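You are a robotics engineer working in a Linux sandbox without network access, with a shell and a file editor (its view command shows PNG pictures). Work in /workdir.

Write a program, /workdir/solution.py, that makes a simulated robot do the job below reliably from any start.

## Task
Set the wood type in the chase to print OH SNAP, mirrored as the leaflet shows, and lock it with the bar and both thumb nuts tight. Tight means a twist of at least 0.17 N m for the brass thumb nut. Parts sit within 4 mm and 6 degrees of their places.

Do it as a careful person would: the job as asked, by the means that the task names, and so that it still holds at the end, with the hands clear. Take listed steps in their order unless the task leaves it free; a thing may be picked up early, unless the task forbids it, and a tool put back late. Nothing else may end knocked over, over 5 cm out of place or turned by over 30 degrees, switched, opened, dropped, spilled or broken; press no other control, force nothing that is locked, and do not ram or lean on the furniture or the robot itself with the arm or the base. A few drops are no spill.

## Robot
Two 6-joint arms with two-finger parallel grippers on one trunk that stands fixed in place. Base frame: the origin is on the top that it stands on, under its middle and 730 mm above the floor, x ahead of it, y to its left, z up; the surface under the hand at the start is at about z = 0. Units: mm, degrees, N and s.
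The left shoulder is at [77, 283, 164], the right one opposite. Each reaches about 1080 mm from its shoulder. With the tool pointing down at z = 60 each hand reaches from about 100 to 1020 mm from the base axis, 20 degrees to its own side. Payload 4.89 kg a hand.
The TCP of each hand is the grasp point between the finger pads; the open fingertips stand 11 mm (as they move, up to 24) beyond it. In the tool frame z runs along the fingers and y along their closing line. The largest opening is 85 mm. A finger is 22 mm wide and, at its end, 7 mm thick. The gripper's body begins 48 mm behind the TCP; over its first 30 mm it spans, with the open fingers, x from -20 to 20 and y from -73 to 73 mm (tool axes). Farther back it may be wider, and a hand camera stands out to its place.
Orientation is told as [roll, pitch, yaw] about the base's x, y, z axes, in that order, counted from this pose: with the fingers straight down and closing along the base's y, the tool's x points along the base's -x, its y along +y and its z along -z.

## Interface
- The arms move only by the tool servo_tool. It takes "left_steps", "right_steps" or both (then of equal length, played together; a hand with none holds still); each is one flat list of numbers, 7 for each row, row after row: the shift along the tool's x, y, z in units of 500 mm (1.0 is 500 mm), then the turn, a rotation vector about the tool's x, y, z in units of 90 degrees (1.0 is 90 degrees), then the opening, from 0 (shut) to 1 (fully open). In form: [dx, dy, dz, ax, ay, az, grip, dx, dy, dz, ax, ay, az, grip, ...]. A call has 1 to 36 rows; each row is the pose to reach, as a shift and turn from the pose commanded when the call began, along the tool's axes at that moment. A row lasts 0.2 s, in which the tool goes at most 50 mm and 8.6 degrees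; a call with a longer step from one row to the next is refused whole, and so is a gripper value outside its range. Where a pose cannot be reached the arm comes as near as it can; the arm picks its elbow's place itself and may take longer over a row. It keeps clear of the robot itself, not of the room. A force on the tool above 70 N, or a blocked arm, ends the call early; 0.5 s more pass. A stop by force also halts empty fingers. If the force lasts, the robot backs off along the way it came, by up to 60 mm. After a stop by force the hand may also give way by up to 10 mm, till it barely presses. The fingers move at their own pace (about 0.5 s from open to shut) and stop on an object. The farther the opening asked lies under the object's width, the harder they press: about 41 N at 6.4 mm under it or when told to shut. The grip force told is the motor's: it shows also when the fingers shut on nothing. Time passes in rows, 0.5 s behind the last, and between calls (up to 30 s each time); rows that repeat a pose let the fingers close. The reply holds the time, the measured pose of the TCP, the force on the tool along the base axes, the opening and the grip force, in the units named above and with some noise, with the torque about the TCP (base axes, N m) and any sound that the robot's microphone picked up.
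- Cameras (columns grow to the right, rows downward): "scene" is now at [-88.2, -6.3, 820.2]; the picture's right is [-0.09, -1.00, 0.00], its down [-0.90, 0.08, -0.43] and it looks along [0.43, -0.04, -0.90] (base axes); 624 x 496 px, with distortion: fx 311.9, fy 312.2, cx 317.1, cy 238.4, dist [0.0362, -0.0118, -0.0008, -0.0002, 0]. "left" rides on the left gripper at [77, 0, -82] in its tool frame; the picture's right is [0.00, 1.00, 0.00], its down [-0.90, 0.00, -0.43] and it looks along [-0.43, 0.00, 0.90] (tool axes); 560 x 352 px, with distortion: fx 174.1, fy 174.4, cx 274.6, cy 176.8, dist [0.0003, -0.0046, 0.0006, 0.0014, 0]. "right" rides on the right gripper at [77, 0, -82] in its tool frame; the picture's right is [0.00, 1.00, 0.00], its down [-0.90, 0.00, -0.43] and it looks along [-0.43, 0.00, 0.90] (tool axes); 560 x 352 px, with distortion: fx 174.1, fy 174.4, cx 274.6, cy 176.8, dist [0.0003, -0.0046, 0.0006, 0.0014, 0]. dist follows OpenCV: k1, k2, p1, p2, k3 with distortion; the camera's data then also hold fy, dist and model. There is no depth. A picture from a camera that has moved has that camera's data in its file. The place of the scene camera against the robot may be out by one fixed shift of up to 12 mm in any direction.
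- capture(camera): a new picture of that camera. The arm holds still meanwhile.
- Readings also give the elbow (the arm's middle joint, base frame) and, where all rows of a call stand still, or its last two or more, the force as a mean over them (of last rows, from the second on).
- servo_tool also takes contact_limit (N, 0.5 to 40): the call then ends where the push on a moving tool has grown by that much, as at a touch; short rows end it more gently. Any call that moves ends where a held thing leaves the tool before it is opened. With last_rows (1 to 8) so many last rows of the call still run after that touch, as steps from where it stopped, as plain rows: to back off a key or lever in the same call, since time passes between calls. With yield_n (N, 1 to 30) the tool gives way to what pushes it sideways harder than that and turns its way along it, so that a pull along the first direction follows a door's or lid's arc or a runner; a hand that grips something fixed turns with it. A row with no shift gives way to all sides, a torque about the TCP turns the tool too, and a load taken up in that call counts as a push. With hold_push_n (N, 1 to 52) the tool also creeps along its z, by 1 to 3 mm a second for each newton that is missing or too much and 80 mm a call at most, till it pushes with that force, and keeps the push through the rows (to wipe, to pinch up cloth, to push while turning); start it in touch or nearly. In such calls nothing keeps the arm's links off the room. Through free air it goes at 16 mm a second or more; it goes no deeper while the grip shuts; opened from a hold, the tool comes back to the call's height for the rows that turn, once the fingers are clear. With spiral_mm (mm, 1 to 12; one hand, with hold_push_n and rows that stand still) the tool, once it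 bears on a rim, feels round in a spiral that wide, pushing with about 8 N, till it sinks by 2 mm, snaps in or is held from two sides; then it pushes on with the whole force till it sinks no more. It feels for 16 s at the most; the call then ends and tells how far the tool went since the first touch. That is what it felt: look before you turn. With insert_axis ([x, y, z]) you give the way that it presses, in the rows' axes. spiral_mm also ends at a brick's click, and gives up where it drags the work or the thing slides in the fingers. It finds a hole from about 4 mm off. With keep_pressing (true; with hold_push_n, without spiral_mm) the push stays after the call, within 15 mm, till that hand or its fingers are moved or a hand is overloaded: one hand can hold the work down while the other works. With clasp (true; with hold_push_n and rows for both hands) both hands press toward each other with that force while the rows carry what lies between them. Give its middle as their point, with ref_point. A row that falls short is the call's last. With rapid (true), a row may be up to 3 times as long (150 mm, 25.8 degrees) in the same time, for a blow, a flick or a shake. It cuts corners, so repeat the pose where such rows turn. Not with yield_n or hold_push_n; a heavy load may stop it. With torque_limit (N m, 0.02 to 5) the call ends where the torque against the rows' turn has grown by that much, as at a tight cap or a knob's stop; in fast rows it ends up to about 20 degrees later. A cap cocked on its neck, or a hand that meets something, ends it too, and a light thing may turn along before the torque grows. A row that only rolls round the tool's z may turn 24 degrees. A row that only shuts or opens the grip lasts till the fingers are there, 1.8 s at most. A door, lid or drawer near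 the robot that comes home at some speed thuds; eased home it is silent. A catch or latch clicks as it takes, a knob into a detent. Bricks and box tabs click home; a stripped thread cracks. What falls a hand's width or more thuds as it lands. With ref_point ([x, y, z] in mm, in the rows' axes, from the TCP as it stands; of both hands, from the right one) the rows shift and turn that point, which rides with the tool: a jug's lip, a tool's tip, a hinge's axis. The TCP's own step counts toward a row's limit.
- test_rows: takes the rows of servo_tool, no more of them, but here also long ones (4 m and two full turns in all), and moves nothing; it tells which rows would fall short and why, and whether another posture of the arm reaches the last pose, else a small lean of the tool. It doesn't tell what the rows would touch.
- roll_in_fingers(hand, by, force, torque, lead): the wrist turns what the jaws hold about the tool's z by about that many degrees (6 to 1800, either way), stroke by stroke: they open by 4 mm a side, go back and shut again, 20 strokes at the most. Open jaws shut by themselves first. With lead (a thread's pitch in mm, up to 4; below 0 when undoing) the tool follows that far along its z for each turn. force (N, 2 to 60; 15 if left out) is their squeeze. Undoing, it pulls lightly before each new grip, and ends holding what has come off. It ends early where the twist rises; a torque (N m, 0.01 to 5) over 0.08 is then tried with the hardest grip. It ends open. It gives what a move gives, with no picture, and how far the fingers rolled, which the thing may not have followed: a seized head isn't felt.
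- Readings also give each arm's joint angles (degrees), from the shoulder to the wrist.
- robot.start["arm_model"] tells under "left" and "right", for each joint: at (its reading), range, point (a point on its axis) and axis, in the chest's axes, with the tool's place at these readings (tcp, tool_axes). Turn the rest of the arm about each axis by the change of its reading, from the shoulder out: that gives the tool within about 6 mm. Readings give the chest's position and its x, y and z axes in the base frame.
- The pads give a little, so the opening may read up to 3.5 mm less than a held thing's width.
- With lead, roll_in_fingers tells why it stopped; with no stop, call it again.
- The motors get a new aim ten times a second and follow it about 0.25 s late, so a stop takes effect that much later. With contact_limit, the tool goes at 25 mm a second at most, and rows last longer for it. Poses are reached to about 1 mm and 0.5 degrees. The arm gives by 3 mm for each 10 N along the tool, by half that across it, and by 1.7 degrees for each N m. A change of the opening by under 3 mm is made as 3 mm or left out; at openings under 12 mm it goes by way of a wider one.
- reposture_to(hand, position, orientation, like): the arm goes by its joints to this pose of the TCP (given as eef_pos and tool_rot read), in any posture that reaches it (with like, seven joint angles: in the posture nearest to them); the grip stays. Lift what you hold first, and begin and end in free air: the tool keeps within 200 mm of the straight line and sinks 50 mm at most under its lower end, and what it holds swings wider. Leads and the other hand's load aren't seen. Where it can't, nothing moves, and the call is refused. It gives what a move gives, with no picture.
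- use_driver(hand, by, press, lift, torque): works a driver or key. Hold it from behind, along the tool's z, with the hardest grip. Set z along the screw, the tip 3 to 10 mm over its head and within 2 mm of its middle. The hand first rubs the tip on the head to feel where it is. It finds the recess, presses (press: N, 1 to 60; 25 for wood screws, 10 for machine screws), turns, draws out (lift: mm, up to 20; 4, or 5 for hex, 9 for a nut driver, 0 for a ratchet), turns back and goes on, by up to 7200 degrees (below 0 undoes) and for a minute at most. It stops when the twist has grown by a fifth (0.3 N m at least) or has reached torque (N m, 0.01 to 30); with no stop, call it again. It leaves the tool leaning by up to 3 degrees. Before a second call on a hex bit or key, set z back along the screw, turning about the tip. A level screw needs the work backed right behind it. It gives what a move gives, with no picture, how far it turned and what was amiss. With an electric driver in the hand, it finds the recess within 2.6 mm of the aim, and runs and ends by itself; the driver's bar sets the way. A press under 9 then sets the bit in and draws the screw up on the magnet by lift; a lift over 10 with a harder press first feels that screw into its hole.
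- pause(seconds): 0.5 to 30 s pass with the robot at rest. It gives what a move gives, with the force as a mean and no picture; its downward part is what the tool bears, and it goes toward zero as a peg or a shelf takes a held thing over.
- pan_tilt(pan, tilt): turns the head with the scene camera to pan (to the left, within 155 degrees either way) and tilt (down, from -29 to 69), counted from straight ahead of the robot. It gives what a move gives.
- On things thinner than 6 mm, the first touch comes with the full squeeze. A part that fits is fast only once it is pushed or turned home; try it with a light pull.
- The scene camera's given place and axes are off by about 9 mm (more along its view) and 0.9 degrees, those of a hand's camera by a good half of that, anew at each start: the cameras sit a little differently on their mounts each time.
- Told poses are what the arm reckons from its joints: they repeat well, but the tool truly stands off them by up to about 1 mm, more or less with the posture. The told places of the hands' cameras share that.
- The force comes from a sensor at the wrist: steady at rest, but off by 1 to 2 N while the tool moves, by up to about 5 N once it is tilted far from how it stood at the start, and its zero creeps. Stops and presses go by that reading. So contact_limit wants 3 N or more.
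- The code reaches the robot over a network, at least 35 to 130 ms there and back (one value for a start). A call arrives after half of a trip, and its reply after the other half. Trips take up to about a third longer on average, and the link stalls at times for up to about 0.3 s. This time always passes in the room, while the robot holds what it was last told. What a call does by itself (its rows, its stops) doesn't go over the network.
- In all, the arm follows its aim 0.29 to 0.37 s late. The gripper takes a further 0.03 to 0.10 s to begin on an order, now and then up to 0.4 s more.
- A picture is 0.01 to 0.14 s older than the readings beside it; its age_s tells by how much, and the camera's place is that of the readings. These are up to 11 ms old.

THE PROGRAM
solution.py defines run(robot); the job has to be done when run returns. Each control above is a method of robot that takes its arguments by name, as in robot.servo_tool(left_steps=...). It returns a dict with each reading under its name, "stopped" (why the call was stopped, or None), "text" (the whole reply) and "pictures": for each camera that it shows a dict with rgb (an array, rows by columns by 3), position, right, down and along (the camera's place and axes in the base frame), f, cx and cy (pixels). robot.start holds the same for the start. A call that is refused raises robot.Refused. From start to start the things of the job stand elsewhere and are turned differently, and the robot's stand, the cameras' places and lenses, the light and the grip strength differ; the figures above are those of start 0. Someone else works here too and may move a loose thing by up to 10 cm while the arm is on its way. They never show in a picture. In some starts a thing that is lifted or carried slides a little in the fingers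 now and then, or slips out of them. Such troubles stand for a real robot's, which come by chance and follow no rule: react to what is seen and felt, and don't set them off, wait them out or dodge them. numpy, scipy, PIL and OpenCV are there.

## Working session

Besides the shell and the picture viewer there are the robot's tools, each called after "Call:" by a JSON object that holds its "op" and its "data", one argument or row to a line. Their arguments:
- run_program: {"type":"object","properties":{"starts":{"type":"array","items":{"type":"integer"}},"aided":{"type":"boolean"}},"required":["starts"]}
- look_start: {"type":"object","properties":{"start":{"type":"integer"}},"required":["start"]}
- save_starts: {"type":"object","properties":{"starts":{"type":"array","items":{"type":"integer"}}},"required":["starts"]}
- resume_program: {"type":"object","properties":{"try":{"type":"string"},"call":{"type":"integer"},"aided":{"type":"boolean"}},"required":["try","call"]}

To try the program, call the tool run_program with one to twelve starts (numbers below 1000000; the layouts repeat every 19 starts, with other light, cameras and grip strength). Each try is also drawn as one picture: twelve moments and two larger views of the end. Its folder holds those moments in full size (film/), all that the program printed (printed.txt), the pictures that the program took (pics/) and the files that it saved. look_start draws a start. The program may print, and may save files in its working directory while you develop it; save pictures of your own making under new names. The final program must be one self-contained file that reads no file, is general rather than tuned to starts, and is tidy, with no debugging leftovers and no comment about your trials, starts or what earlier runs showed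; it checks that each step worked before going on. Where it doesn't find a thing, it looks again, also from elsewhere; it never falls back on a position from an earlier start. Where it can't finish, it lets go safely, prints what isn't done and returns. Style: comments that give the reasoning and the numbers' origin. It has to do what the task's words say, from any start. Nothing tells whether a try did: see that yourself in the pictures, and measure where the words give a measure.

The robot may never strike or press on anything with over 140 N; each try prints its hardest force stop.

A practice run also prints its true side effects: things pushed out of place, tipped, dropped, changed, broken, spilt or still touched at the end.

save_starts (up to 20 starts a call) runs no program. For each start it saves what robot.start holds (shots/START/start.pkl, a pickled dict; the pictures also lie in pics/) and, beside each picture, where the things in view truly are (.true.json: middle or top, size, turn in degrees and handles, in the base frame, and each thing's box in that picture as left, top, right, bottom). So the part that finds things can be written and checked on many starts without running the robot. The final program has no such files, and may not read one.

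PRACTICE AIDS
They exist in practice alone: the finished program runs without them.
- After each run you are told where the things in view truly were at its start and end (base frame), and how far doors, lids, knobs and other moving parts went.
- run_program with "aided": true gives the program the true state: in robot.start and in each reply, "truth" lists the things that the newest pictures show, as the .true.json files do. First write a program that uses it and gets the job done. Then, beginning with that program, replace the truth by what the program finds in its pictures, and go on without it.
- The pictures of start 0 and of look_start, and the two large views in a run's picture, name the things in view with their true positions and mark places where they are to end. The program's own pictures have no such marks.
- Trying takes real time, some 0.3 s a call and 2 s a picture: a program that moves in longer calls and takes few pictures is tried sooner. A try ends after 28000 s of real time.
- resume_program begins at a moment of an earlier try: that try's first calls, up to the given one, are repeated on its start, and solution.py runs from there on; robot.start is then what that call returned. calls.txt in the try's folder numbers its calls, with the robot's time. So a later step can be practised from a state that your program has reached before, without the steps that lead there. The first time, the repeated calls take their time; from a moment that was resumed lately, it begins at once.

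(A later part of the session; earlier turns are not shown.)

```bash
cd /workdir && cat src/g_cell.py
```

```text
# ------------------------------------------------------- moving and looking round

HEADINGS = (40, 90, 10, 130, 155)          # where the idle arm may be parked
SELF_ROOM, EASY_ROOM = 28, 50              # between the capsules: what the controller mostly, and always, accepts


def viewpoints(at):
    """Tool poses that turn the camera on a spot: from all round, steep or slanting, near or far."""
    poses, costs = [], []
    for side, slant, distance, swing in grid(range(0, 360, 30), (15, 30, 42), (160, 230), (0, -30, 30)):
        eye = at + distance * (pose(turn=side * Z) @ pose(turn=slant * Y))[:3, 2]
        T = tool_pose((0, 0, 0), side + 180 + swing, (25.5 - slant) * Y)
        poses.append(shifted(T, eye - (T @ CAMERA)[:3, 3]))
        costs.append(distance / 50 + abs(swing) / 50)
    return np.array(poses), np.array(costs)


def yaws_near(thing, spread):
    """Headings to try for a thing: all round for a small one, near its present one for a strip."""
    if not thing.shape.long:
        return range(0, 360, 10)
    return np.degrees(np.arctan2(thing.pose[1, 0], thing.pose[0, 0])) + np.linspace(-spread, spread, 9)


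class Cell:
    """The two arms and what is known of the table.  One arm works at a time."""

    def __init__(self, robot):
        self.robot = robot
        self.hands = [Hand(robot, side) for side in SIDES]
        self.board = self.chase = self.leaflet = None
        self.loose, self.fixed = [], []    # things that lie about, and things that are set
        self.surveyed = False              # True while nothing is known to have moved since the survey
        self.tried = []                    # (hand, pose) for each pick and set-down begun so far
        self.random = np.random.default_rng(0)

    def other(self, hand):
        return self.hands[hand is self.hands[0]]

    def boxes(self, but=None):
        """All that the arms must keep off."""
        boxes = [(pose(-50 * Z), np.array([3000, 3000, 50]))]
        if self.chase:
            B, C = self.board.pose, self.chase.pose
            boxes += [(B @ pose(-20 * Z), np.r_[BOARD_HALF, 20]), (C @ pose(-10 * Z), CHASE.half), self.leaflet]
            boxes += [(C @ pose((low + high) / 2), (high - low) / 2) for low, high in CHASE.solids]
            # Behind the board the window sill juts out 230 mm high, and past that is the wall.
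            boxes += [(B @ pose((0, front + 300, 0)), np.array([3000, 300, top]))
                      for front, top in ((320, 240), (385, 2000))]
            for s in (-1, 1):
                boxes.append((C @ pose((s * STUD[0], STUD[1], 0)), np.array([3, 3, STUD_TOP])))
                # Past the surveyed area stands clutter: low at first, further out another leaflet.
                boxes += [(B @ pose((s * (near + 400), 0, 0)), np.array([400, 600, top]))
                          for near, top in ((530, 60), (690, 270))]
        return boxes + [thing.box() for thing in self.loose + self.fixed if thing is not but]

    def room(self, hand, poses):
        """Room round an arm and its load at each pose."""
        points = hand_points(round(hand.gap))
        if not hand.held:
            return room_gaps(hand.side, poses, points, self.boxes())
        return np.minimum(room_gaps(hand.side, poses, np.vstack([points, hand.load()]), self.boxes()),
                          column_gaps(apply(poses, hand.load())).min(1))

    def parkings(self, hand, poses):
        """Headings of the idle arm, the present one first, and for each the room that it leaves at each pose."""
        idle = self.other(hand)
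        headings = sorted(HEADINGS, key=lambda heading: heading != idle.heading)
        arms = posture(idle.side, np.array([idle.parked(heading) for heading in headings]))[1]
        return headings, np.minimum(EASY_ROOM, [robot_gaps(hand.side, poses, arm)[0] for arm in arms])

    def staleness(self, hand, poses, since=0):
        """How often this hand has tried much the same as each of these poses."""
        return sum(((norm((poses - T)[:, :3, 3]) < 15) & (norm((poses - T)[:, :3, :3]).max(1) < 0.15)
                    for user, T in self.tried[since:] if user is hand), np.zeros(len(poses)))

    def routes(self, hand, goal):
        """Lists of stops toward a goal: straight, then up and over, then by chance places."""
        start = hand.aim
        yield [goal]
        for z in (100, 170, 260, 350):
            up, over = (shifted(T, max(0, z - T[2, 3]) * Z) for T in (start, goal))
            yield from ([up, goal], [over, goal], [up, over, goal])
        for _ in range(150):
            place = self.random.uniform((220, -350, 130), (420, 350, 360))
            ends = [T @ pose(-self.random.choice([0, 50, 110]) * Z) for T in (start, goal)]
            turned = [shifted(T, place - T[:3, 3]) for T in ends]
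            yield [ends[0], *[turned, turned[:1], turned[1:]][self.random.integers(3)], ends[1], goal]

    def route(self, hand, goal):
        """The first route that keeps clear of the robot and the room, or None."""
        idle, ends = self.other(hand).arm(), np.array([hand.aim, goal])
        # Where the way begins or ends in a tight place, that much room has to do.
        self_room = min(SELF_ROOM, robot_gaps(hand.side, ends, idle)[0][0] - 2)
        room = np.minimum(10, self.room(hand, ends) - 1)
        if robot_gaps(hand.side, ends, idle)[0][1] < self_room:
            return None
        refusals = 0
        for stops in self.routes(hand, goal):
            poses = blend(hand.side, hand.aim, stops, 20)
            gaps, joints, _ = robot_gaps(hand.side, np.vstack([ends[:1], poses]), idle)
            if gaps[1:].min() < max(self_room, 0) or np.abs(np.diff(joints, axis=0)).max() > 25:
                continue
            need = np.minimum(10, (room + 0.05 * norm(poses[:, None, :3, 3] - ends[:, :3, 3])).min(1))
            if (self.room(hand, poses) >= need).all():
                if hand.can_play(poses):
                    return stops
                refusals += 1
                if refusals == 8:
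                    break
        return None

    def travel(self, hand, goal):
        stops = self.route(hand, goal)
        if stops is None:
            return False
        hand.heading = None
        for stop in stops:                 # a load is carried at 100 mm a second
            start = hand.aim
            if norm((stop - start).ravel()) > 0.01 and hand.move(stop, step=20 if hand.held else 40):
                hand.play(blend(hand.side, hand.aim, [start], 10)[:4])      # back off the way it came
                raise Setback('the arm was stopped on its way')
        return True

    def park(self, hand, heading=HEADINGS[0]):
        """Fold the arm in front, then swing it round its base from heading to heading."""
        ring = sorted(HEADINGS)
        while hand.heading != heading:
            if hand.heading is None:
                step = min(heading, HEADINGS[0])
            else:
                step = ring[ring.index(hand.heading) + np.sign(heading - hand.heading)]
            if not self.travel(hand, hand.parked(step)):
                return False
            hand.heading = step
        return True

    def go(self, hand, goal, then=()):
        """Bring the tool to a pose, with the idle arm parked so that it and the poses
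        that follow are in reach.  False if there is no way."""
        idle = self.other(hand)
        headings, rooms = self.parkings(hand, np.array([goal, *then]))
        rooms = rooms.min(1)
        for heading in [headings[k] for k in np.argsort(-rooms, kind='stable')[:3] if rooms[k] > SELF_ROOM]:
            # This arm may have to make way before the idle one can turn.
            if self.park(idle, heading) or (self.park(hand) and self.park(idle, heading)):
                if hand.heading is not None:
                    self.park(hand, min(hand.heading, HEADINGS[0]))
                if self.travel(hand, goal):
                    return True
        log('no way', hand.side, goal[:3, 3], 'from', hand.aim[:3, 3], rooms)  # dbg
        return False

    def look(self, hand, margin=4, close=False):
        """A view from a hand.  What is close at its fingers cannot be hidden by any other link."""
        links = [*zip(hand.arm()[:3], RADII), *zip(self.other(hand).arm(), RADII), *zip(MAST, MAST_RADII)]
        return View(self.robot.capture(camera=hand.side)['pictures'][hand.side], hand, [] if close else links, margin)

    def look_from(self, hand, wishes, margin=4):
        """Views from tool poses given over the chase as (x, y, z, yaw, lean); a pose that
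        is out of reach is moved forward and up till it can be had."""
        views = []
        for x, y, z, yaw, lean in wishes:
            for k in range(6):
                T = self.chase.pose @ tool_pose((x, y + 15 * k, z + 8 * k), 90 + yaw, lean * Y)
                if self.room(hand, T[None])[0] > 15 and self.go(hand, T):
                    views.append(self.look(hand, margin))
                    break
        return views

    def wake(self):
        """Lift both hands off the leaflet, park them and find the chase with the head."""
        for hand in self.hands:
            hand.move(shifted(hand.aim, (-20, 0, max(0, 350 - hand.aim[2, 3]))))
        for hand in self.hands:
            self.park(hand)
        links = [link for hand in self.hands for link in zip(hand.arm(), RADII)]
        for pan, tilt in (None, None), (0, 62), (20, 55), (-20, 55):
            if pan is not None:
                self.robot.pan_tilt(pan=pan, tilt=tilt)
            view = View(self.robot.capture(camera='scene')['pictures']['scene'], None, links)
            self.board, self.chase = find_board([view], BOARD_TOP + 5)
            if self.chase:
                # Till the leaflet is measured, take it for a wall all along the board.
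                self.leaflet = leaflet_box(self.board, -600, 600, BOARD_HALF[1] + 8)
                return
        raise Trouble('the chase was not found')

    def calibrate(self, hand):
        """Find the chase and the camera's true mount together, from views all round the chase."""
        s = SIDES[hand.side]
        views = self.look_from(hand, [
            (0, 15, 80, 0, 0), (0, 20, 75, 0, 22), (s * -25, -10, 80, s * 90, 0), (s * -15, -10, 90, s * 90, -20),
            (s * 25, -10, 80, s * -90, 0), (s * 27, -10, 75, s * -90, 20), (0, -25, 80, s * -160, 0)], 14)
        chase = find_board(views, PLATE_TOP)[1] or Thing(CHASE, self.chase.pose)
        share = fit(chase, views, (10, 10, 0.7, 0.1, 0.1, 3), (12, 12, 8, 8, 6, 4, 3, 2, 1.5, 1.5), mount=hand)
        log('calibrated', hand.side, len(views), share, chase.at, turn_of(chase.pose), hand.mount[:3, 3], turn_of(hand.mount))  # dbg
        if len(views) < 4 or share < 0.5:
            hand.mount = np.eye(4)
            raise Setback('the %s camera did not make out the chase' % hand.side)
        self.chase, hand.calibrated = chase, True
        for view in views:
            view.mask(4)
        return views

    def sweep(self, hand, scatter):
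        """Views of this hand's half of the table; the last ones look down by the arms' feet and the mast.
        Each is taken from up to scatter mm and degrees off its usual place."""
        s = SIDES[hand.side]
        stations = np.array([(-20, 50, 90), (110, 50, 90), (250, 50, 90), (390, 50, 90), (330, -70, 150),
                             (300, -90, -90), (160, -90, -90), (20, -90, -90), (70, -130, -150), (110, -110, 130)])
        stations = stations + self.random.uniform(-scatter, scatter, stations.shape)
        return self.look_from(hand, [(-s * x, y, 150, s * yaw, 0) for x, y, yaw in stations])

    def survey(self, scatter):
        """Look over the whole table and list what lies about."""
        views = []
        for hand in self.hands:
            if not hand.calibrated:
                views += self.calibrate(hand)
            views += self.sweep(hand, scatter)
        self.board = find_board(views, BOARD_TOP)[0] or self.board
        plan = Plan(views, self.board, self.chase)
        self.leaflet = find_leaflet(plan, self.board) or self.leaflet
        self.loose = find_things(plan, views, self.board, self.chase, self.leaflet, self.fixed)
        self.surveyed = True
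        names = [thing.name for thing in self.loose + self.fixed]
        for thing in self.loose:
            thing.sure &= names.count(thing.name) <= 1 + (thing.name == 'nut') and not thing.shape.long
        log('board', self.board.at, turn_of(self.board.pose))  # dbg
        for thing in self.loose: report('survey', thing)  # dbg

    def follow_chase(self, views, held=()):
        """The chase stands loose on the board, so measure it anew; what is set in it moves along."""
        before = self.chase.pose
        share = fit(self.chase, views, (1.5, 1.5, 0.2, 0.02, 0.02, 1), (7, 5, 3, 2, 1.5, 1.5),
                    [thing.box() for thing in (*self.fixed, *held)])
        log('chase', share, (inv(before) @ self.chase.pose)[:3, 3], turn_of(inv(before) @ self.chase.pose)[2])  # dbg
        if share < 0.4:
            self.chase.pose = before
        for thing in self.fixed:
            thing.pose = self.chase.pose @ inv(before) @ thing.pose

    def next_view(self, at, views, facing):
        """Look at a spot from a new side, if possible one that sees a face with this normal."""
        poses, costs = viewpoints(at)
        eyes = (poses @ CAMERA)[:, :3, 3]
        ways = unit(eyes - at)
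        for view in views:
            costs = costs + np.maximum(0, 50 - angle(ways, view.eye - at)) / 12
        costs = costs + np.maximum(0, angle(ways, facing) - 30) / 20
        sight_lines = at + np.linspace(0.2, 1, 9)[:, None, None] * (eyes - at)
        costs[box_gaps(sight_lines, [self.leaflet]).min(0) < 8] = np.inf
        choices = []
        for hand in self.hands:
            rooms = self.parkings(hand, poses)[1]
            # Tight reaches cost extra, and so do moving the idle arm, changing hands and turning the wrist.
            total = (costs + (EASY_ROOM - rooms.max(0)) / 10 + 0.5 * (rooms[0] < EASY_ROOM)
                     + 0.7 * (hand.heading is not None) + 0.2 * norm((poses - hand.aim)[:, :3, 0]))
            possible = (rooms.max(0) > SELF_ROOM) & (total < np.inf)
            choices += [(total[k], hand, poses[k]) for k in np.nonzero(possible)[0]]
        tries = 0
        for _, hand, T in sorted(choices, key=lambda choice: choice[0]):
            if self.room(hand, T[None])[0] > 12:
                if self.go(hand, T):
                    return self.look(hand)
                tries += 1
                if tries == 6:
                    break
        return None

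    def views_of(self, at, count):
        """A few views down on a spot, from different sides."""
        views = []
        for _ in range(count):
            views += filter(None, [self.next_view(at, views, Z)])
        return views

    def stands_alone(self, thing):
        """False if what was seen is only another look at something known."""
        return box_gaps(thing.at[None], [t.box() for t in self.loose + self.fixed] or [self.leaflet])[0] > 2

    def inspect(self, thing):
        """Look closely at a loose thing and put what is really there in its stead."""
        taken = [t.name for t in self.loose + self.fixed if t.sure and t is not thing and t.name in TYPE]
        shapes = [shape for shape in SMALL if shape.name not in taken]
        if thing.shape.long or self.chase.covers(thing.at, 0):
            shapes = [thing.shape]
        views, found = [], thing
        for count in range(1, 5):
            # Of an unread block, look at the side where its letter is thought to be.
            facing = found.pose[:3, 2] if found.name in TYPE and found.pose[2, 2] > -0.5 else Z
            view = self.next_view(found.at, views, facing)
            if view is None:
                break
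            views.append(view)
            if count > 1:
                found = identify(found.at, shapes, views, self.board, self.chase, yaws_near(found, 4))
                report('inspect %d' % count, found)  # dbg
                if found is None or found.sure or (count == 3 and abs(found.pose[2, 2]) < 0.2):
                    break
        self.loose.remove(thing)
        if found and self.stands_alone(found):
            found.inspected = True
            self.loose.append(found)

    def find_dropped(self, thing):
        """Search round the spot where a thing was lost.  It may lie on the type,
        where the survey could not tell it by its colour."""
        at = thing.at * [1, 1, 0] + 30 * Z
        views = self.views_of(at, 2)
        self.loose.remove(thing)
        found = [identify(at + step, [thing.shape], views, self.board, self.chase, yaws_near(thing, 20))
                 for step in grid((-18, 0, 18), (-18, 0, 18), [0])]
        found = [guess for guess in found if guess and self.stands_alone(guess)]
        if found:
            self.loose.append(max(found, key=lambda guess: guess.score))
            self.loose[-1].doubt()
            report('dropped', self.loose[-1])  # dbg

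    def likeliest(self, name, widely):
        """Inspect what is taken for the thing, and if widely also what else may be it, till it is found.
        A block that lies on its side can't be read well, but it is no spare type: that stands upright."""
        while True:
            for thing in self.loose:
                unreadable = thing.inspected and thing.score > 30 and not thing.upright_type()
                if thing.name == name and (thing.sure or unreadable):
                    return thing
            open_ones = [t for t in self.loose if not (t.sure or t.inspected)
                         and (t.name == name or widely and not (t.shape.long or SHAPES[name].long))]
            if not open_ones:
                break
            self.inspect(max(open_ones, key=lambda t: (t.name == name, t.score)))
        spares_known = {'E', 'T'} <= {t.name for t in self.loose if t.sure}
        unread = [t for t in self.loose if widely and name in TYPE and t.name in TYPE and not t.sure
                  and t.score > 30 and (spares_known or not t.upright_type())]
        return max(unread, key=lambda t: (t.name == name, t.score), default=None)

    def locate(self, name):
        """The loose thing of this name, or else a block that may turn out to be it.
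        If what is known does not show it, the table is surveyed, and then again from other places."""
        for scatter in (None, 0, 20, 35, 35):
            if scatter is not None:
                self.survey(scatter)
            thing = self.likeliest(name, widely=self.surveyed)
            if thing:
                return thing
        raise Trouble('the %s was not found' % name)
```

```bash
cd /workdir && sed -n 1,300p src/h_job.py
```

```text
# ------------------------------------------------------------------- the work

HOVER = 42                                 # the hand waits this far back from a grip
STEEPEST = 57                              # greatest lean of the tool
# How far past a part's middle the fingertips reach when it is set.  On a block they
# stay 13 mm over its foot, just clear of rails and spacer; on the bar they hold the
# upper half, because the type behind it stops them while the bar is high on the studs.
PAST = {'spacer': 3.5, 'bar': 0.0, 'nut': 2.5, **dict.fromkeys(TYPE, -1.5)}
# The 22 mm fingers keep to the free side of a block, off its neighbour.
ASIDE_OF = {**dict.fromkeys(TYPE, -1.5), 'snowflake': 0, '!': -5}
TIGHT = 0.17                               # N m, as the task asks
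PITCH, THREAD = 1.0, 5.8                   # M6; a nut's thread takes hold this far over its seat


def twins(thing):
    """The poses of a thing that cannot be told apart."""
    turns = range(0, 360, 10) if thing.name == 'nut' else (0, 180) if thing.name in HALF_TURN_ALIKE else (0,)
    T = thing.pose @ pose(turn=180 * X * (thing.name not in TYPE and thing.pose[2, 2] < 0))     # either face may be up
    return [T @ pose(turn=turn * Z) for turn in turns]


def grip_pose(shape, closing, approach, along, past):
    """The tool's pose in a part's axes."""
    width = 2 * shape.half @ np.abs(closing)
    return frame(np.cross(closing, approach), closing, approach, along * X + approach * (past - fingertip(width)))


def width_in(shape, grip):
    return 2 * shape.half @ np.abs(grip[:3, 1])


def setting_grips(shape):
    """(cost, grip) for the grips from above in which a part can go into the chase."""
    offsets = (0, -12, 12) if shape.long else (0,)
    return [(abs(x), grip_pose(shape, s * Y, -Z, x + ASIDE_OF.get(shape.name, 0), PAST[shape.name]))
            for s in (1, -1) for x in offsets]


def all_grips(shape):
    """(cost, grip) across any pair of faces, from any side, deep or shallow."""
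    for closing in (Y, -Y, Z, -Z, X, -X)[:6 if shape.name in TYPE else 4]:
        on_letter = shape.name in TYPE and closing[2] != 0
        for turn in range(0, 360, 15):
            approach = pose(turn=turn * closing)[:3, :3] @ (-Y if closing[2] else -Z)
            top = np.abs(approach) @ np.minimum(shape.half, 17)         # how much of it lies before its middle
            if shape.name == 'nut':        # being round, it meets the pads only on a line through its middle
                top = 12 if closing[2] else 5 * abs(approach[2])
            for past, x in itertools.product((3.5, 0, -4), (0, -20, 20, -40, 40) if shape.long else (0,)):
                if top + past > 4.5 and not (shape.long and abs(approach[0]) > 0.6):
                    yield 40 * on_letter + 2 * (3.5 - past) + abs(x) / 2, grip_pose(shape, closing, approach, x, past)


def release(T):
    """How far the jaws open to let go: only a little if one of them lies under the thing."""
    return 4 if abs(T[2, 1]) > 0.5 else 9


def ways_to_rest(shape):
    """(cost, turn) for setting a part aside: upright if the grip allows.  A strip that stands on
    its side cannot be turned flat in one grip; let go 38 degrees short of flat, it falls flat."""
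    if shape.name in TYPE:
        return [(0, 0 * X), (80, 90 * X), (80, -90 * X), (80, 90 * Y), (80, -90 * Y), (160, 180 * X)]
    return [(cost, (flat + s * turn) * X) for cost, turn in ((0, 0), (40, 38), (80, 90))
            for flat in (0, 180) for s in (1, -1)]


def awkwardness(spots, boxes):
    """Grows near other things, and within 380 mm of an arm's foot, where the arm is in its own way."""
    cramped = sum(np.maximum(0, 380 - norm(spots - [BASE[0], s * BASE[1], 0])) for s in (1, -1))
    return cramped / 4 - box_gaps(spots, boxes)


def free_shifts(outline, boxes, lengths):
    """Level shifts, all round, on whose way an outline meets no box and gets no deeper under an arm's foot."""
    shifts = np.array([length * pose(turn=turn * Z)[:3, 0] for turn, length in grid(range(0, 360, 15), lengths)])
    swept = outline + np.linspace(0, 1, 6)[:, None, None, None] * shifts[:, None]
    gaps = np.array([box_gaps(swept, boxes).min(-1), column_gaps(swept).min(-1)])
    return shifts[(gaps.min(1) > np.minimum(gaps[:, 0], 2) - 1).all(0)]


class Job(Cell):
    """Picks the parts and sets them."""

    audited = True                         # False while what is set may have been disturbed
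    setbacks = 0                           # in a row

    def opening_for(self, hand, thing, T, width):
        """The widest of a few openings with which the hand can come in to a pose, or None."""
        way = np.array([T @ pose(-back * Z) for back in (0, 10, 25, HOVER)])
        boxes = self.boxes(but=thing)
        if room_gaps(hand.side, way[:1], hand_points(round(width)), boxes)[0] > 1:
            for spare, room in ((18, 5), (12, 1.5), (8, 1.5)):
                points = hand_points(round(width + spare))
                sides = room_gaps(hand.side, way, points + [0, 0, 1.5 - room], boxes).min()
                if sides > room - 0.5 and room_gaps(hand.side, way, points, boxes).min() > 1:
                    return width + spare
        return None

    def reach(self, hand, poses):
        """The room that an arm has at each of some grip poses, and at its waiting pose."""
        rooms = self.parkings(hand, np.vstack([poses, poses @ pose(-HOVER * Z)]))[1]
        return np.minimum(rooms[:, :len(poses)], rooms[:, len(poses):]).max(0)

    def choices(self, poses, costs, hands):
        """Go through (hand, number of a pose), the cheapest first.  Tight, twisted and far reaches cost extra,
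        and so does what was tried before, so that a failure is not repeated for ever."""
        ranked, known = [], len(self.tried)
        for hand in hands if len(poses) else ():
            room = self.reach(hand, poses)
            total = (costs + 1.5 * (EASY_ROOM - room) + np.abs(posture(hand.side, poses)[0][:, 5]) / 30
                     - SIDES[hand.side] * poses[:, 1, 3] / 20 + 3 * (hand.heading is not None)
                     + 30 * self.staleness(hand, poses))
            ranked += [(total[k], hand, k) for k in np.nonzero(room > SELF_ROOM)[0]]
        for _, hand, k in sorted(ranked, key=lambda choice: choice[0]):
            if not self.staleness(hand, poses[k:k + 1], since=known)[0]:
                yield hand, k

    def pick_choices(self, thing, grips):
        """Go through (cost, pose of the thing, grip, ...), with a hand that can take it so and its opening."""
        poses = np.array([grip[1] @ grip[2] for grip in grips])
        for hand, k in self.choices(poses, np.array([grip[0] for grip in grips]), self.hands):
            opening = self.opening_for(hand, thing, poses[k], width_in(thing.shape, grips[k][2]))
            if opening:
                yield (hand, opening, *grips[k][1:])

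    def rests(self, thing, turn):
        """Poses in which a thing, turned as asked, stands free on the board and is easy to take again."""
        boxes = self.boxes(but=thing)[2:]
        spots = apply(self.board.pose, grid(range(-340, 341, 20), range(-90, 111, 20), [12]))
        spots = spots[np.argsort(norm(spots - thing.at) / 30 + awkwardness(spots, boxes))[:60:4]]
        rests = np.array([pose(spot, yaw * Z) @ pose(turn=turn) for spot in spots for yaw in range(0, 360, 30)])
        rests[:, 2, 3] = BOARD_TOP + thing.shape.depth(rests)
        rests = rests[box_gaps(apply(rests, thing.shape.edges[:, :3]), boxes).min(1) > 20]
        down = -pose(turn=turn)[2, :3]
        if thing.name in TYPE and abs(down[2]) < 0.5 and len(rests):
            # From its side it is stood up in a grip that slants at its letter.
            grips = [rests @ grip_pose(thing.shape, s * np.cross(down, Z), unit(down - Z), 0, 0) for s in (1, -1)]
            rests = rests[np.any([(self.reach(hand, T) >= EASY_ROOM)
                                  & (room_gaps(hand.side, T, hand_points(50), boxes) > 15)
                                  & (room_gaps(hand.side, T @ pose(-HOVER * Z), hand_points(50), boxes) > 15)
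                                  for hand in self.hands for T in grips], 0)]
        return rests

    def aside_poses(self, hand, thing, grip, rests):
        """Tool poses in which a thing so gripped comes to one of these rests, which come best first."""
        boxes, width = self.boxes(but=thing), round(width_in(thing.shape, grip))
        poses = rests @ grip
        for _, k in self.choices(poses, np.arange(len(poses)) / 5, [hand]):
            way = np.array([poses[k], shifted(poses[k], 35 * Z), poses[k] @ pose(-HOVER * Z)])
            hands = hand_points(width), hand_points(width + release(poses[k]))
            if min(room_gaps(hand.side, way, points, boxes[:2]).min() for points in hands) < -1:
                return                     # the hand would meet the board, here as anywhere
            if room_gaps(hand.side, way, hands[1], boxes[2:]).min() > 10:
                yield poses[k]

    def fetch(self, thing, place):
        """Take hold of a thing in a grip with which it can go straight to its place.  Returns the hand, or None."""
        goal = self.chase.pose @ place
        grips = [(cost, T, grip) for T in twins(thing) for cost, grip in setting_grips(thing.shape)
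                 if thing.sure and angle(T[:3, 2], Z) < 45]
        for hand, opening, T, grip in itertools.islice(self.pick_choices(thing, grips), 6):
            if self.reach(hand, (goal @ grip)[None])[0] > SELF_ROOM and self.pick(hand, thing, T, grip, opening):
                return hand
        return None

    def bring_out(self, thing):
        """Take a thing in whatever grip there is, and put it where it is easier to take."""
        grips, lies = [], twins(thing)[:18:2] if thing.name == 'nut' else twins(thing)[:1]
        for T, (cost, grip) in itertools.product(lies, all_grips(thing.shape)):
            if angle((T @ grip)[:3, 2], -Z) < STEEPEST and abs((T @ grip)[2, 1]) < 0.6:
                for rest_cost, turn in ways_to_rest(thing.shape):
                    leans = angle(np.array([T[:3], pose(turn=turn)[:3]]) @ grip[:, 2], -Z)
                    if leans[1] < STEEPEST:
                        grips.append((cost + rest_cost + (leans ** 2).sum() / 150, T, grip, turn))
        tries, rests = 0, functools.cache(lambda *turn: self.rests(thing, turn))
        for hand, opening, T, grip, turn in itertools.islice(self.pick_choices(thing, grips), 150):
            if next(self.aside_poses(hand, thing, grip, rests(*turn)), None) is not None:
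                log('aside', thing.name, hand.side, turn, 'lean', angle((T @ grip)[:3, 2], -Z), 'grip', grip[:3, 1], grip[:3, 2], grip[:3, 3], 'opening', opening)  # dbg
                if self.pick(hand, thing, T, grip, opening):
                    self.lift(hand, hand.aim @ pose(-HOVER * Z))
                    return self.set_aside(hand, turn)
                tries += 1
                if tries == 8:
                    break
        self.drag(thing)

    def drag(self, thing):
        """Where no grip fits, press the shut fingertips on a thing and draw it to a freer spot close by."""
        thing.doubt()
        boxes, height = self.boxes(but=thing), thing.shape.depth(thing.pose) * Z
        foot, outline = thing.at - height, apply(thing.pose, thing.shape.edges[:, :3])
        walls = [(T, half) for T, half in boxes if T[2, 3] + np.abs(T[2, :3]) @ half > foot[2] + 3]
        ways = free_shifts(outline, walls, (20, 40))
        ways = ways[box_gaps(foot + ways, boxes) < 3]      # not over an edge
        leans = np.array([0 * X] + [lean * axis for lean in (-45, -25, 25, 45) for axis in (X, Y)]).repeat(12, 0)
        tips = np.array([tool_pose(thing.at + height, 30 * k, lean) for k, lean in enumerate(leans)])
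        poses = tips @ pose(-fingertip(0) * Z)
        for way in ways[np.argsort(awkwardness(thing.at + ways, walls) + norm(ways) / 10)[:4]]:
            for hand, k in self.choices(poses, norm(leans), self.hands):
                # Leaning fingers touch with their edge, up to 8 mm sooner.
                path = np.array([shifted(poses[k], 8 * Z * leans[k].any() + t * way) for t in (0, 0.5, 1)])
                if (room_gaps(hand.side, path, hand_points(0), boxes).min() < 1.5
                        or self.reach(hand, path).min() <= SELF_ROOM):
                    continue
                self.tried.append((hand, poses[k]))
                if self.go(hand, shifted(poses[k], HOVER * Z), path) and hand.can_play(path):
                    self.last_look(hand, thing)
                    hand.grip(0)
                    hand.move(shifted(path[0], 8 * Z), step=5, contact_limit=6)
                    if hand.feel(shifted(poses[k], -5 * Z)):
                        hand.move(shifted(hand.aim, -1.5 * Z))          # the arm's give makes that 5 N
                        start = hand.aim
                        hand.move(shifted(start, way), step=3, contact_limit=10)
                        log('dragged', thing.name, way, (hand.aim - start)[:3, 3], hand.force)  # dbg
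                        thing.pose = shifted(thing.pose, (hand.aim - start)[:3, 3] * [1, 1, 0])
                    hand.move(shifted(hand.aim, 20 * Z), step=5)
                    return self.draw_back(hand)
        raise Setback('no grip on the %s was found' % thing.name)

    def last_look(self, hand, thing):
        """Measure a thing from just above it, for it may have been moved since it was seen."""
        views, before, was_read = [self.look(hand, close=True)], thing.pose, thing.sure
        nudge(thing, views, grid(range(-8, 9, 2), range(-8, 9, 2), [0]), np.outer((-6, -3, 0, 3, 6), Z))
        share = fit(thing, views, (3, 3, 0.5, 0.7, 0.7, 3), (3, 2, 1.5, 1.5), self.boxes(but=thing)[3:])
        thing.score = edge_score(thing, views)  # dbg
        thing.share, thing.match, thing.lead = share, letter_match(thing, views), 0  # dbg
        report('hover ' + hand.side, thing)  # dbg
        thing.doubt()                      # it is about to be touched
        if share < 0.25 or edge_score(thing, views) < 0 or (was_read and letter_match(thing, views) < 0.35):
            thing.pose = before
            raise Setback('the %s is not where it was' % thing.name)

    def pick(self, hand, thing, T, grip, opening):
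        """Grip a thing that lies at the pose T.  False if the hand cannot get there."""
        self.tried.append((hand, T @ grip))
        if not (self.go(hand, T @ grip @ pose(-HOVER * Z), [T @ grip])
                and hand.can_play(blend(hand.side, hand.aim, [T @ grip], 10))):
            return False
        hand.grip(opening)
        thing.pose, was_read = T, thing.sure
        self.last_look(hand, thing)
        goal, width = thing.pose @ grip, width_in(thing.shape, grip)
        hand.move(goal @ pose(-22 * Z)) or hand.move(goal, step=2.5, contact_limit=6)
        if norm(hand.aim[:3, 3] - goal[:3, 3]) > 2.5:
            raise Setback('the fingers met something beside the %s' % thing.name)
        hand.grip(width - 10)
        log('gripped', hand.gap, width, hand.force)  # dbg
        # The pads give up to 3.5 mm; an unread block may be of another width than thought.
        if not -4.5 < hand.gap - width < 1.5 + 4 * (not was_read):
            hand.grip(opening)
            raise Setback('the %s was not gripped' % thing.name)
        self.loose.remove(thing)
        # The jaws have centred it and turned it square to them.
        grasp = inv(hand.told) @ thing.pose
        squaring = np.degrees(np.cross(grasp[:3, :3] @ grip[:3, 1], Y))
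        hand.held, hand.grasp = thing, pose(grasp[:3, 3] * [1, 0, 1], squaring) @ shifted(grasp, -grasp[:3, 3])
        return True

    def ways_out(self, hand):
        """Level shifts to make before the held thing is raised: none, unless it lies under an arm's foot."""
        load, boxes = apply(hand.aim @ hand.grasp, hand.held.shape.edges[:, :3]), self.boxes()
        if column_gaps(load).min() > 10:
            return [0 * Z]
        shifts = free_shifts(load + 3 * Z, boxes, range(5, 70, 5))
        costs = norm(shifts) + 10 * np.maximum(0, 10 - column_gaps(load + shifts[:, None]).min(1))
        ways = []
        for shift in shifts[np.argsort(costs)]:
            path = np.array([shifted(hand.aim, 3 * Z + t * shift) for t in (0, 0.5, 1)])
            gaps = room_gaps(hand.side, path, hand_points(round(hand.gap)), boxes)
            if len(ways) < 3 and gaps.min() > min(gaps[0], 2) - 1 and all(angle(shift, way) > 25 for way in ways):
                ways.append(shift)
        return ways + [0 * Z]

    def lift(self, hand, goal):
        """Raise the held thing.  One that is caught is put back: no part weighs 2 N, and 9 N tip the whole chase."""
        name, start = hand.held.name, hand.aim
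        for way in self.ways_out(hand):
            stops = [shifted(start, 3 * Z), shifted(start, 3 * Z + way)] * int(way.any()) + [shifted(goal, way)]
            if way.any(): log('way out', way)  # dbg
            if not any(hand.move(stop, step=5, contact_limit=6) for stop in stops):
                return
            hand.move(start, step=2.5, contact_limit=6)
        self.let_go(hand)
        raise Setback('the %s did not come up' % name)

    def sight(self, hand):
        """Measure how the part sits in the fingers, where it may have slid or swung.
        Returns the view, and the share of the part's edges that it bears out."""
        thing, axes = hand.held, hand.told[:3, :3]
        if not hand.holds():
            raise Setback('the %s slipped out' % thing.name)
        views = [self.look(hand, 0, close=True)]
        thing.pose = hand.told @ hand.grasp
        guesses = [Thing(thing.shape, thing.pose)]
        nudge(guesses[0], views, grid(range(-9, 10), [0], range(-2, 7, 2)) @ axes.T,
              np.outer(range(-24, 25, 3), axes[:, 1]))
        if thing.shape.long:               # a strip can slide most of its length and still be held
            half = thing.shape.half[0]
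            guesses += [Thing(thing.shape, thing.pose @ pose(x * X)) for x in np.arange(-half, half, 4)]
        share, *shares = [fit(guess, views, (2, 0.3, 1.2, 0.2, 2.5, 0.2), (3, 2, 1.5, 1.5, 1.5), axes=axes)
```

```bash
cd /workdir && sed -n 300,600p src/h_job.py
```

```text
        share, *shares = [fit(guess, views, (2, 0.3, 1.2, 0.2, 2.5, 0.2), (3, 2, 1.5, 1.5, 1.5), axes=axes)
                          for guess in [thing] + guesses]
        best = guesses[np.argmax(shares)]
        shown = np.array([share, max(shares)])  # dbg
        # The type below can pass for a block's edges, so there the case has to be clearer.
        margin = 0.05 if thing.shape.long else 0.1
        if max(shares) > share + margin and edge_score(best, views) > edge_score(thing, views):
            thing.pose, share = best.pose, max(shares)
        was = hand.grasp  # dbg
        hand.grasp = inv(hand.told) @ thing.pose
        log('in hand', thing.name, 'share', shown, 'shift', hand.grasp[:3, 3] - was[:3, 3], 'turn', turn_of(hand.grasp @ inv(was)), 'grip', inv(hand.grasp)[:3, 3])  # dbg
        return views, share

    def draw_back(self, hand):
        """Back off along the fingers, then open them wide to clear the camera's view."""
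        hand.move(hand.aim @ pose(-HOVER * Z), step=8)
        for opening in (FULL_GAP, 60):
            if room_gaps(hand.side, hand.aim[None], hand_points(opening), self.boxes())[0] > 5:
                return hand.grip(opening)

    def let_go(self, hand):
        """Open and draw back; the thing is listed as loose till it is checked."""
        thing, width = hand.held, max(hand.held_width(), hand.gap - 9)
        thing.pose, hand.held = hand.told @ hand.grasp, None
        self.loose.append(thing)
        hand.grip(width + release(hand.aim))
        self.draw_back(hand)

    def set_aside(self, hand, turn=None):
        """Put the held thing down on a free spot of the board."""
        thing = hand.held
        self.sight(hand)
        grip = inv(hand.grasp)
        for rest in [turn] * (turn is not None) + [rest for _, rest in ways_to_rest(thing.shape)]:
            if angle(pose(turn=rest)[:3, :3] @ grip[:3, 2], -Z) < STEEPEST + 8:
                for T in itertools.islice(self.aside_poses(hand, thing, grip, self.rests(thing, rest)), 4):
                    self.tried.append((hand, T))
                    if self.go(hand, shifted(T, 35 * Z), [T]):
                        hand.move(shifted(T, 8 * Z), step=5, contact_limit=8) or hand.feel(shifted(T, -1 * Z))
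                        log('put aside', rest, hand.told[:3, 3], hand.force)  # dbg
                        return self.let_go(hand)
        raise Trouble('there is no room to put the %s down' % thing.name)

    def play_in_line(self, thing, place):
        """Shifts from a block's place at which to lower it, with room to spare, and at which to leave
        it, up against its right neighbour and the spacer.  The last of a line goes in the middle."""
        (x, y), left, right = place[:2, 3], -POCKET, POCKET
        for other in self.fixed:
            u, v, _ = apply(inv(self.chase.pose), other.at[None])[0]
            if other.name in TYPE and abs(v - y) < 10:
                left = max(left, u + other.shape.half[0]) if u < x else left
                right = min(right, u - other.shape.half[0]) if u > x else right
        middle, snug = (left + right) / 2 - x, right - thing.shape.half[0] - x
        return (np.array([max(middle, snug - 2.2), -1.2 * (y < 0), 0]),
                np.array([max(middle, min(0, snug - 0.2)), 0.3 * (y < 0), 0]))

    def height(self, hand, place):
        """Of the held part over its place."""
        return (inv(self.chase.pose) @ hand.aim @ hand.grasp)[2, 3] - place[2, 3]

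    def seat(self, hand, place):
        """Lower the held part into its place; where it meets something, look again and shift a little."""
        thing = hand.held
        name, foot = thing.name, place[2, 3] - thing.shape.half[2]
        rise = (RAIL if name == 'spacer' else 2 * FACE) + 4 - foot      # clears all that is round it
        spare, home = self.play_in_line(thing, place) if name in TYPE else (0 * Z, 0 * Z)

        def tool(shift):
            return self.chase.pose @ shifted(place, shift) @ inv(hand.grasp)

        def askew():
            """Whether it has swung or slid so far that the fingers would not fit in with it."""
            return angle(tool(spare)[:3, 2], -Z) > 10 or abs(inv(hand.grasp)[0, 3]) > 25

        height = functools.partial(self.height, hand, place)
        self.lift(hand, hand.aim @ pose(-HOVER * Z))
        if not self.go(hand, tool(spare + (rise + 12) * Z), [tool(spare)]):
            raise Setback('there is no way to the chase with the %s' % name)
        for shift in ((0, 0), (0, 0), (-0.8, 0), (0.8, 0), (0, -0.8), (0, 0.8)):
            # A part that has slid in the fingers may hang lower than is thought, so look from higher first.
            if height() > rise + 6:
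                self.sight(hand)
            if askew():
                break
            hand.move(tool(spare + rise * Z))
            views, share = self.sight(hand)
            if askew() or (share < 0.4 and not self.setbacks):
                break
            self.follow_chase(views, [thing])
            way = spare + [*shift, 0]
            tip = inv(self.chase.pose) @ tool(way) @ [0, 0, fingertip(hand.gap), 1]
            # How low to go, and how high a touch still shows it to be in: the bar stops where the
            # fingers would meet the type and slides the rest; the nut rests where its thread starts.
            low = {'bar': 2 * FACE + 0.7 - tip[2], 'nut': THREAD - 1.5, 'spacer': -1}.get(name, 1.2)
            high = {'bar': low + 1.5, 'nut': THREAD + 2}.get(name, 5)
            hand.move(tool(way + (rise - 1.5) * Z))
            met = hand.feel(tool(way + low * Z))
            log('down', name, shift, 'met', met, 'height', height(), 'low', low, hand.force, 'spare', spare, 'home', home)  # dbg
            if height() < high:
                if name in TYPE:
                    hand.move(tool(home + (way - spare) * (home == spare) + (height() + 0.5 * met) * Z), step=1)
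                    hand.feel(shifted(hand.aim, -(height() + 1.2) * Z))
                return
            hand.move(shifted(hand.aim, (rise - height()) * Z))
        raise Setback('the %s did not go in' % name)

    def is_tight(self, hand):
        """Whether the nut stands the twist asked, felt degree by degree up to a little over that.
        The zero is read while the jaws are open, because shutting them on the knurl twists it too."""
        zero, most = hand.torque[2], 0
        hand.grip(hand.held_width() - 10)
        start = hand.aim
        for turn in range(1, 8):
            hand.play([start @ pose(turn=turn * Z)] * 3)
            most = max(most, hand.torque[2] - zero)
            if most > TIGHT + 0.05:
                break
        hand.grip(hand.held_width() + 9)
        log('twist', turn, most)  # dbg
        return most > TIGHT + 0.025        # the sensor's noise is about 0.01 N m

    def screw(self, hand, place):
        """Run the nut down the stud and tighten it; one that binds or spins is backed off again."""
        start, height = hand.aim, functools.partial(self.height, hand, place)
        for _ in range(6):                 # six turns are needed, and one call gives three at most
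            stopped = hand.roll(360 * np.clip(height() + 1.5, 1, 4) / PITCH, force=15, torque=1.45 * TIGHT, lead=PITCH)
            # The strokes make the hand wander, and the loose chase with it; from the old spot the next draw it back.
            # The hand also sinks faster than the nut, and fingertips that rubbed on the bar would feign a twist.
            back = 0 * Z if stopped else (start - hand.aim)[:3, 3] * [1, 1, 0]
            hand.move(shifted(hand.aim, back + max(0, -height()) * Z))
            if stopped and height() > THREAD - 2:
                break
            if stopped and self.is_tight(hand):
                return
        for _ in range(4):
            if hand.roll(-1440, force=40, lead=-PITCH) or height() > THREAD + 1:
                break
        if hand.holds():
            hand.grip(hand.held_width() - 10)
        raise Setback('the nut did not run down its stud')

    def sits(self, thing, place, views):
        """Whether the views show a thing in its place, with a margin on the 4 mm and 6 degrees allowed."""
        goal = self.chase.pose @ place
        seen = Thing(thing.shape, goal)
        share = fit(seen, views, (2, 2, 2, 1.2, 1.2, 3), (4, 3, 2, 1.5, 1.5),
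                    [other.box() for other in self.fixed if other is not thing])
        off = inv(goal) @ seen.pose
        log('CHECK', thing.name, share, edge_score(seen, views), off[:3, 3], turn_of(off), letter_match(seen, views))  # dbg
        if share > 0.45 and norm(off[:3, 3]) < 3 and norm(turn_of(off)) < 4.5 and not letter_match(seen, views) < 0.6:
            thing.pose = seen.pose
            return True
        return False

    def count_as_set(self, thing, place):
        self.loose.remove(thing)
        self.fixed.append(thing)
        thing.sure, thing.place = True, place

    def check(self, thing, place, views):
        """Count a loose thing as set if it sits in its place in these views, or else in two more."""
        for _ in range(2):
            if views:
                self.follow_chase(views, [thing])
                if self.sits(thing, place, views):
                    self.count_as_set(thing, place)
                    return True
            views = self.views_of((self.chase.pose @ place)[:3, 3], 2)
        return False

    def audit(self):
        """Look over all that is set; what has been knocked out of its place counts as loose again."""
        views = self.views_of(self.chase.at, 2)
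        self.follow_chase(views)
        names = [thing.name for thing in self.fixed]
        # The spacer is hidden among the type, and bar and nuts cannot stir once a nut is tight.
        held_fast = {'spacer'} if len(names) > 1 else set()
        held_fast |= {'bar', 'nut'} if 'nut' in names else set()
        for thing in [thing for thing in self.fixed if thing.name not in held_fast]:
            if not (self.sits(thing, thing.place, views) or self.sits(thing, thing.place, self.views_of(thing.at, 2))):
                self.fixed.remove(thing)
                self.loose.append(thing)
                self.inspect(thing)
        self.audited = True

    def recover(self):
        """Free the hands after a setback."""
        for hand in self.hands:
            if hand.held:
                hand.grip(hand.opening)    # gives empty fingers time to shut
                if hand.holds():
                    self.lift(hand, shifted(hand.aim, max(0, 105 - hand.aim[2, 3]) * Z))
                    self.set_aside(hand)
                else:                      # look for it first right under where it was lost
                    thing = hand.held
                    self.let_go(hand)
                    self.audited &= not self.chase.covers(thing.at, 30 + thing.shape.half[0])
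                    thing.pose[2, 3] = BOARD_TOP + thing.shape.half[2]
                    self.find_dropped(thing)
            elif hand.heading is None and self.room(hand, hand.aim[None])[0] < 8:
                self.draw_back(hand)

    def on_stud(self, thing, place):
        """Whether a thing is a nut that has got as far as the thread of this place's stud."""
        off = thing.at - (self.chase.pose @ place)[:3, 3]
        return thing.name == 'nut' and norm(off[:2]) < 4 and off[2] < THREAD + 2

    def lock(self, hand, place):
        """Tighten the held nut.  That it stands the twist at its seat's height proves more than a picture could."""
        nut = hand.held
        self.screw(hand, place)
        self.let_go(hand)
        self.count_as_set(nut, place)

    def advance(self, name, place):
        """Do the next thing that brings a part nearer to its place."""
        thing = self.locate(name)
        strays = [other for other in [thing] + self.loose
                  if self.chase.covers(other.at, 0) and (other.sure or other.score > 30)]
        begun = [other for other in strays if self.on_stud(other, place)]
        if begun:                          # pulling at it would lift the chase, so go on with it
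            nut, seat = begun[0], self.chase.pose @ place
            nut.pose, nut.sure = shifted(seat, (nut.at - seat[:3, 3]) * Z), True
            hand = self.fetch(nut, place)
            if hand:
                self.lock(hand, place)
        elif strays:                       # what lies in the chase but not in its place has to come out first
            self.audited = False
            if strays[0] is not thing or name == 'nut' or not self.check(thing, place, []):
                self.bring_out(max(strays, key=lambda stray: stray.at[2]))
        elif not self.audited:
            self.audit()
        elif self.setbacks % 4 == 3:       # perhaps it only lies badly
            self.drag(thing)
        else:
            hand = self.fetch(thing, place)
            if hand is None:
                return self.bring_out(thing)
            self.seat(hand, place)
            if name == 'nut':
                self.lock(hand, place)
            else:
                self.let_go(hand)
                if not self.check(thing, place, [self.look(hand)]):
                    raise Setback('the %s does not sit in its place' % name)
            # All the type is proofed once more before it is locked, and again at the end.
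            self.audited = name != '!' and bool(self.left_to_do())

    def left_to_do(self):
        return [(name, place) for name, place in STEPS if not any(thing.place is place for thing in self.fixed)]

    def work(self):
        attempts = collections.Counter()
        while self.left_to_do() or not self.audited:
            name, place = (self.left_to_do() or STEPS[-1:])[0]
            attempts[id(place)] += 1
            if attempts[id(place)] > 20:
                raise Trouble('the %s could not be set' % name)
            try:
                if not self.chase:
                    self.wake()
                self.recover()
                mark('step ' + name, self)  # dbg
                if self.left_to_do():
                    self.advance(name, place)
                else:
                    self.audit()
                self.setbacks = 0
            except (Setback, self.robot.Refused) as setback:
                print('Trying again:', setback)
                self.surveyed, self.setbacks = False, self.setbacks + 1
                log('SETBACK', setback)  # dbg

    def rest(self):
        """Put down whatever is still held and take both hands away.  Each is tried twice,
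        since one arm may be in the other's way."""
        for tidy in 2 * [self.recover] + [functools.partial(self.park, hand) for hand in 2 * self.hands]:
            with contextlib.suppress(Setback, Trouble, self.robot.Refused):
                tidy()


def run(robot):
    job = Job(robot)
    try:
        job.work()
        print('The type is set and locked.')
    except Exception as trouble:           # whatever it is, nothing may be left hanging in the fingers
        log(_tb.format_exc())  # dbg
        undone = [name for name, _ in job.left_to_do()] or ['the last check']
        print('Stopped, because %s. Not done: %s.' % (trouble, ', '.join(undone)))
    job.rest()
```

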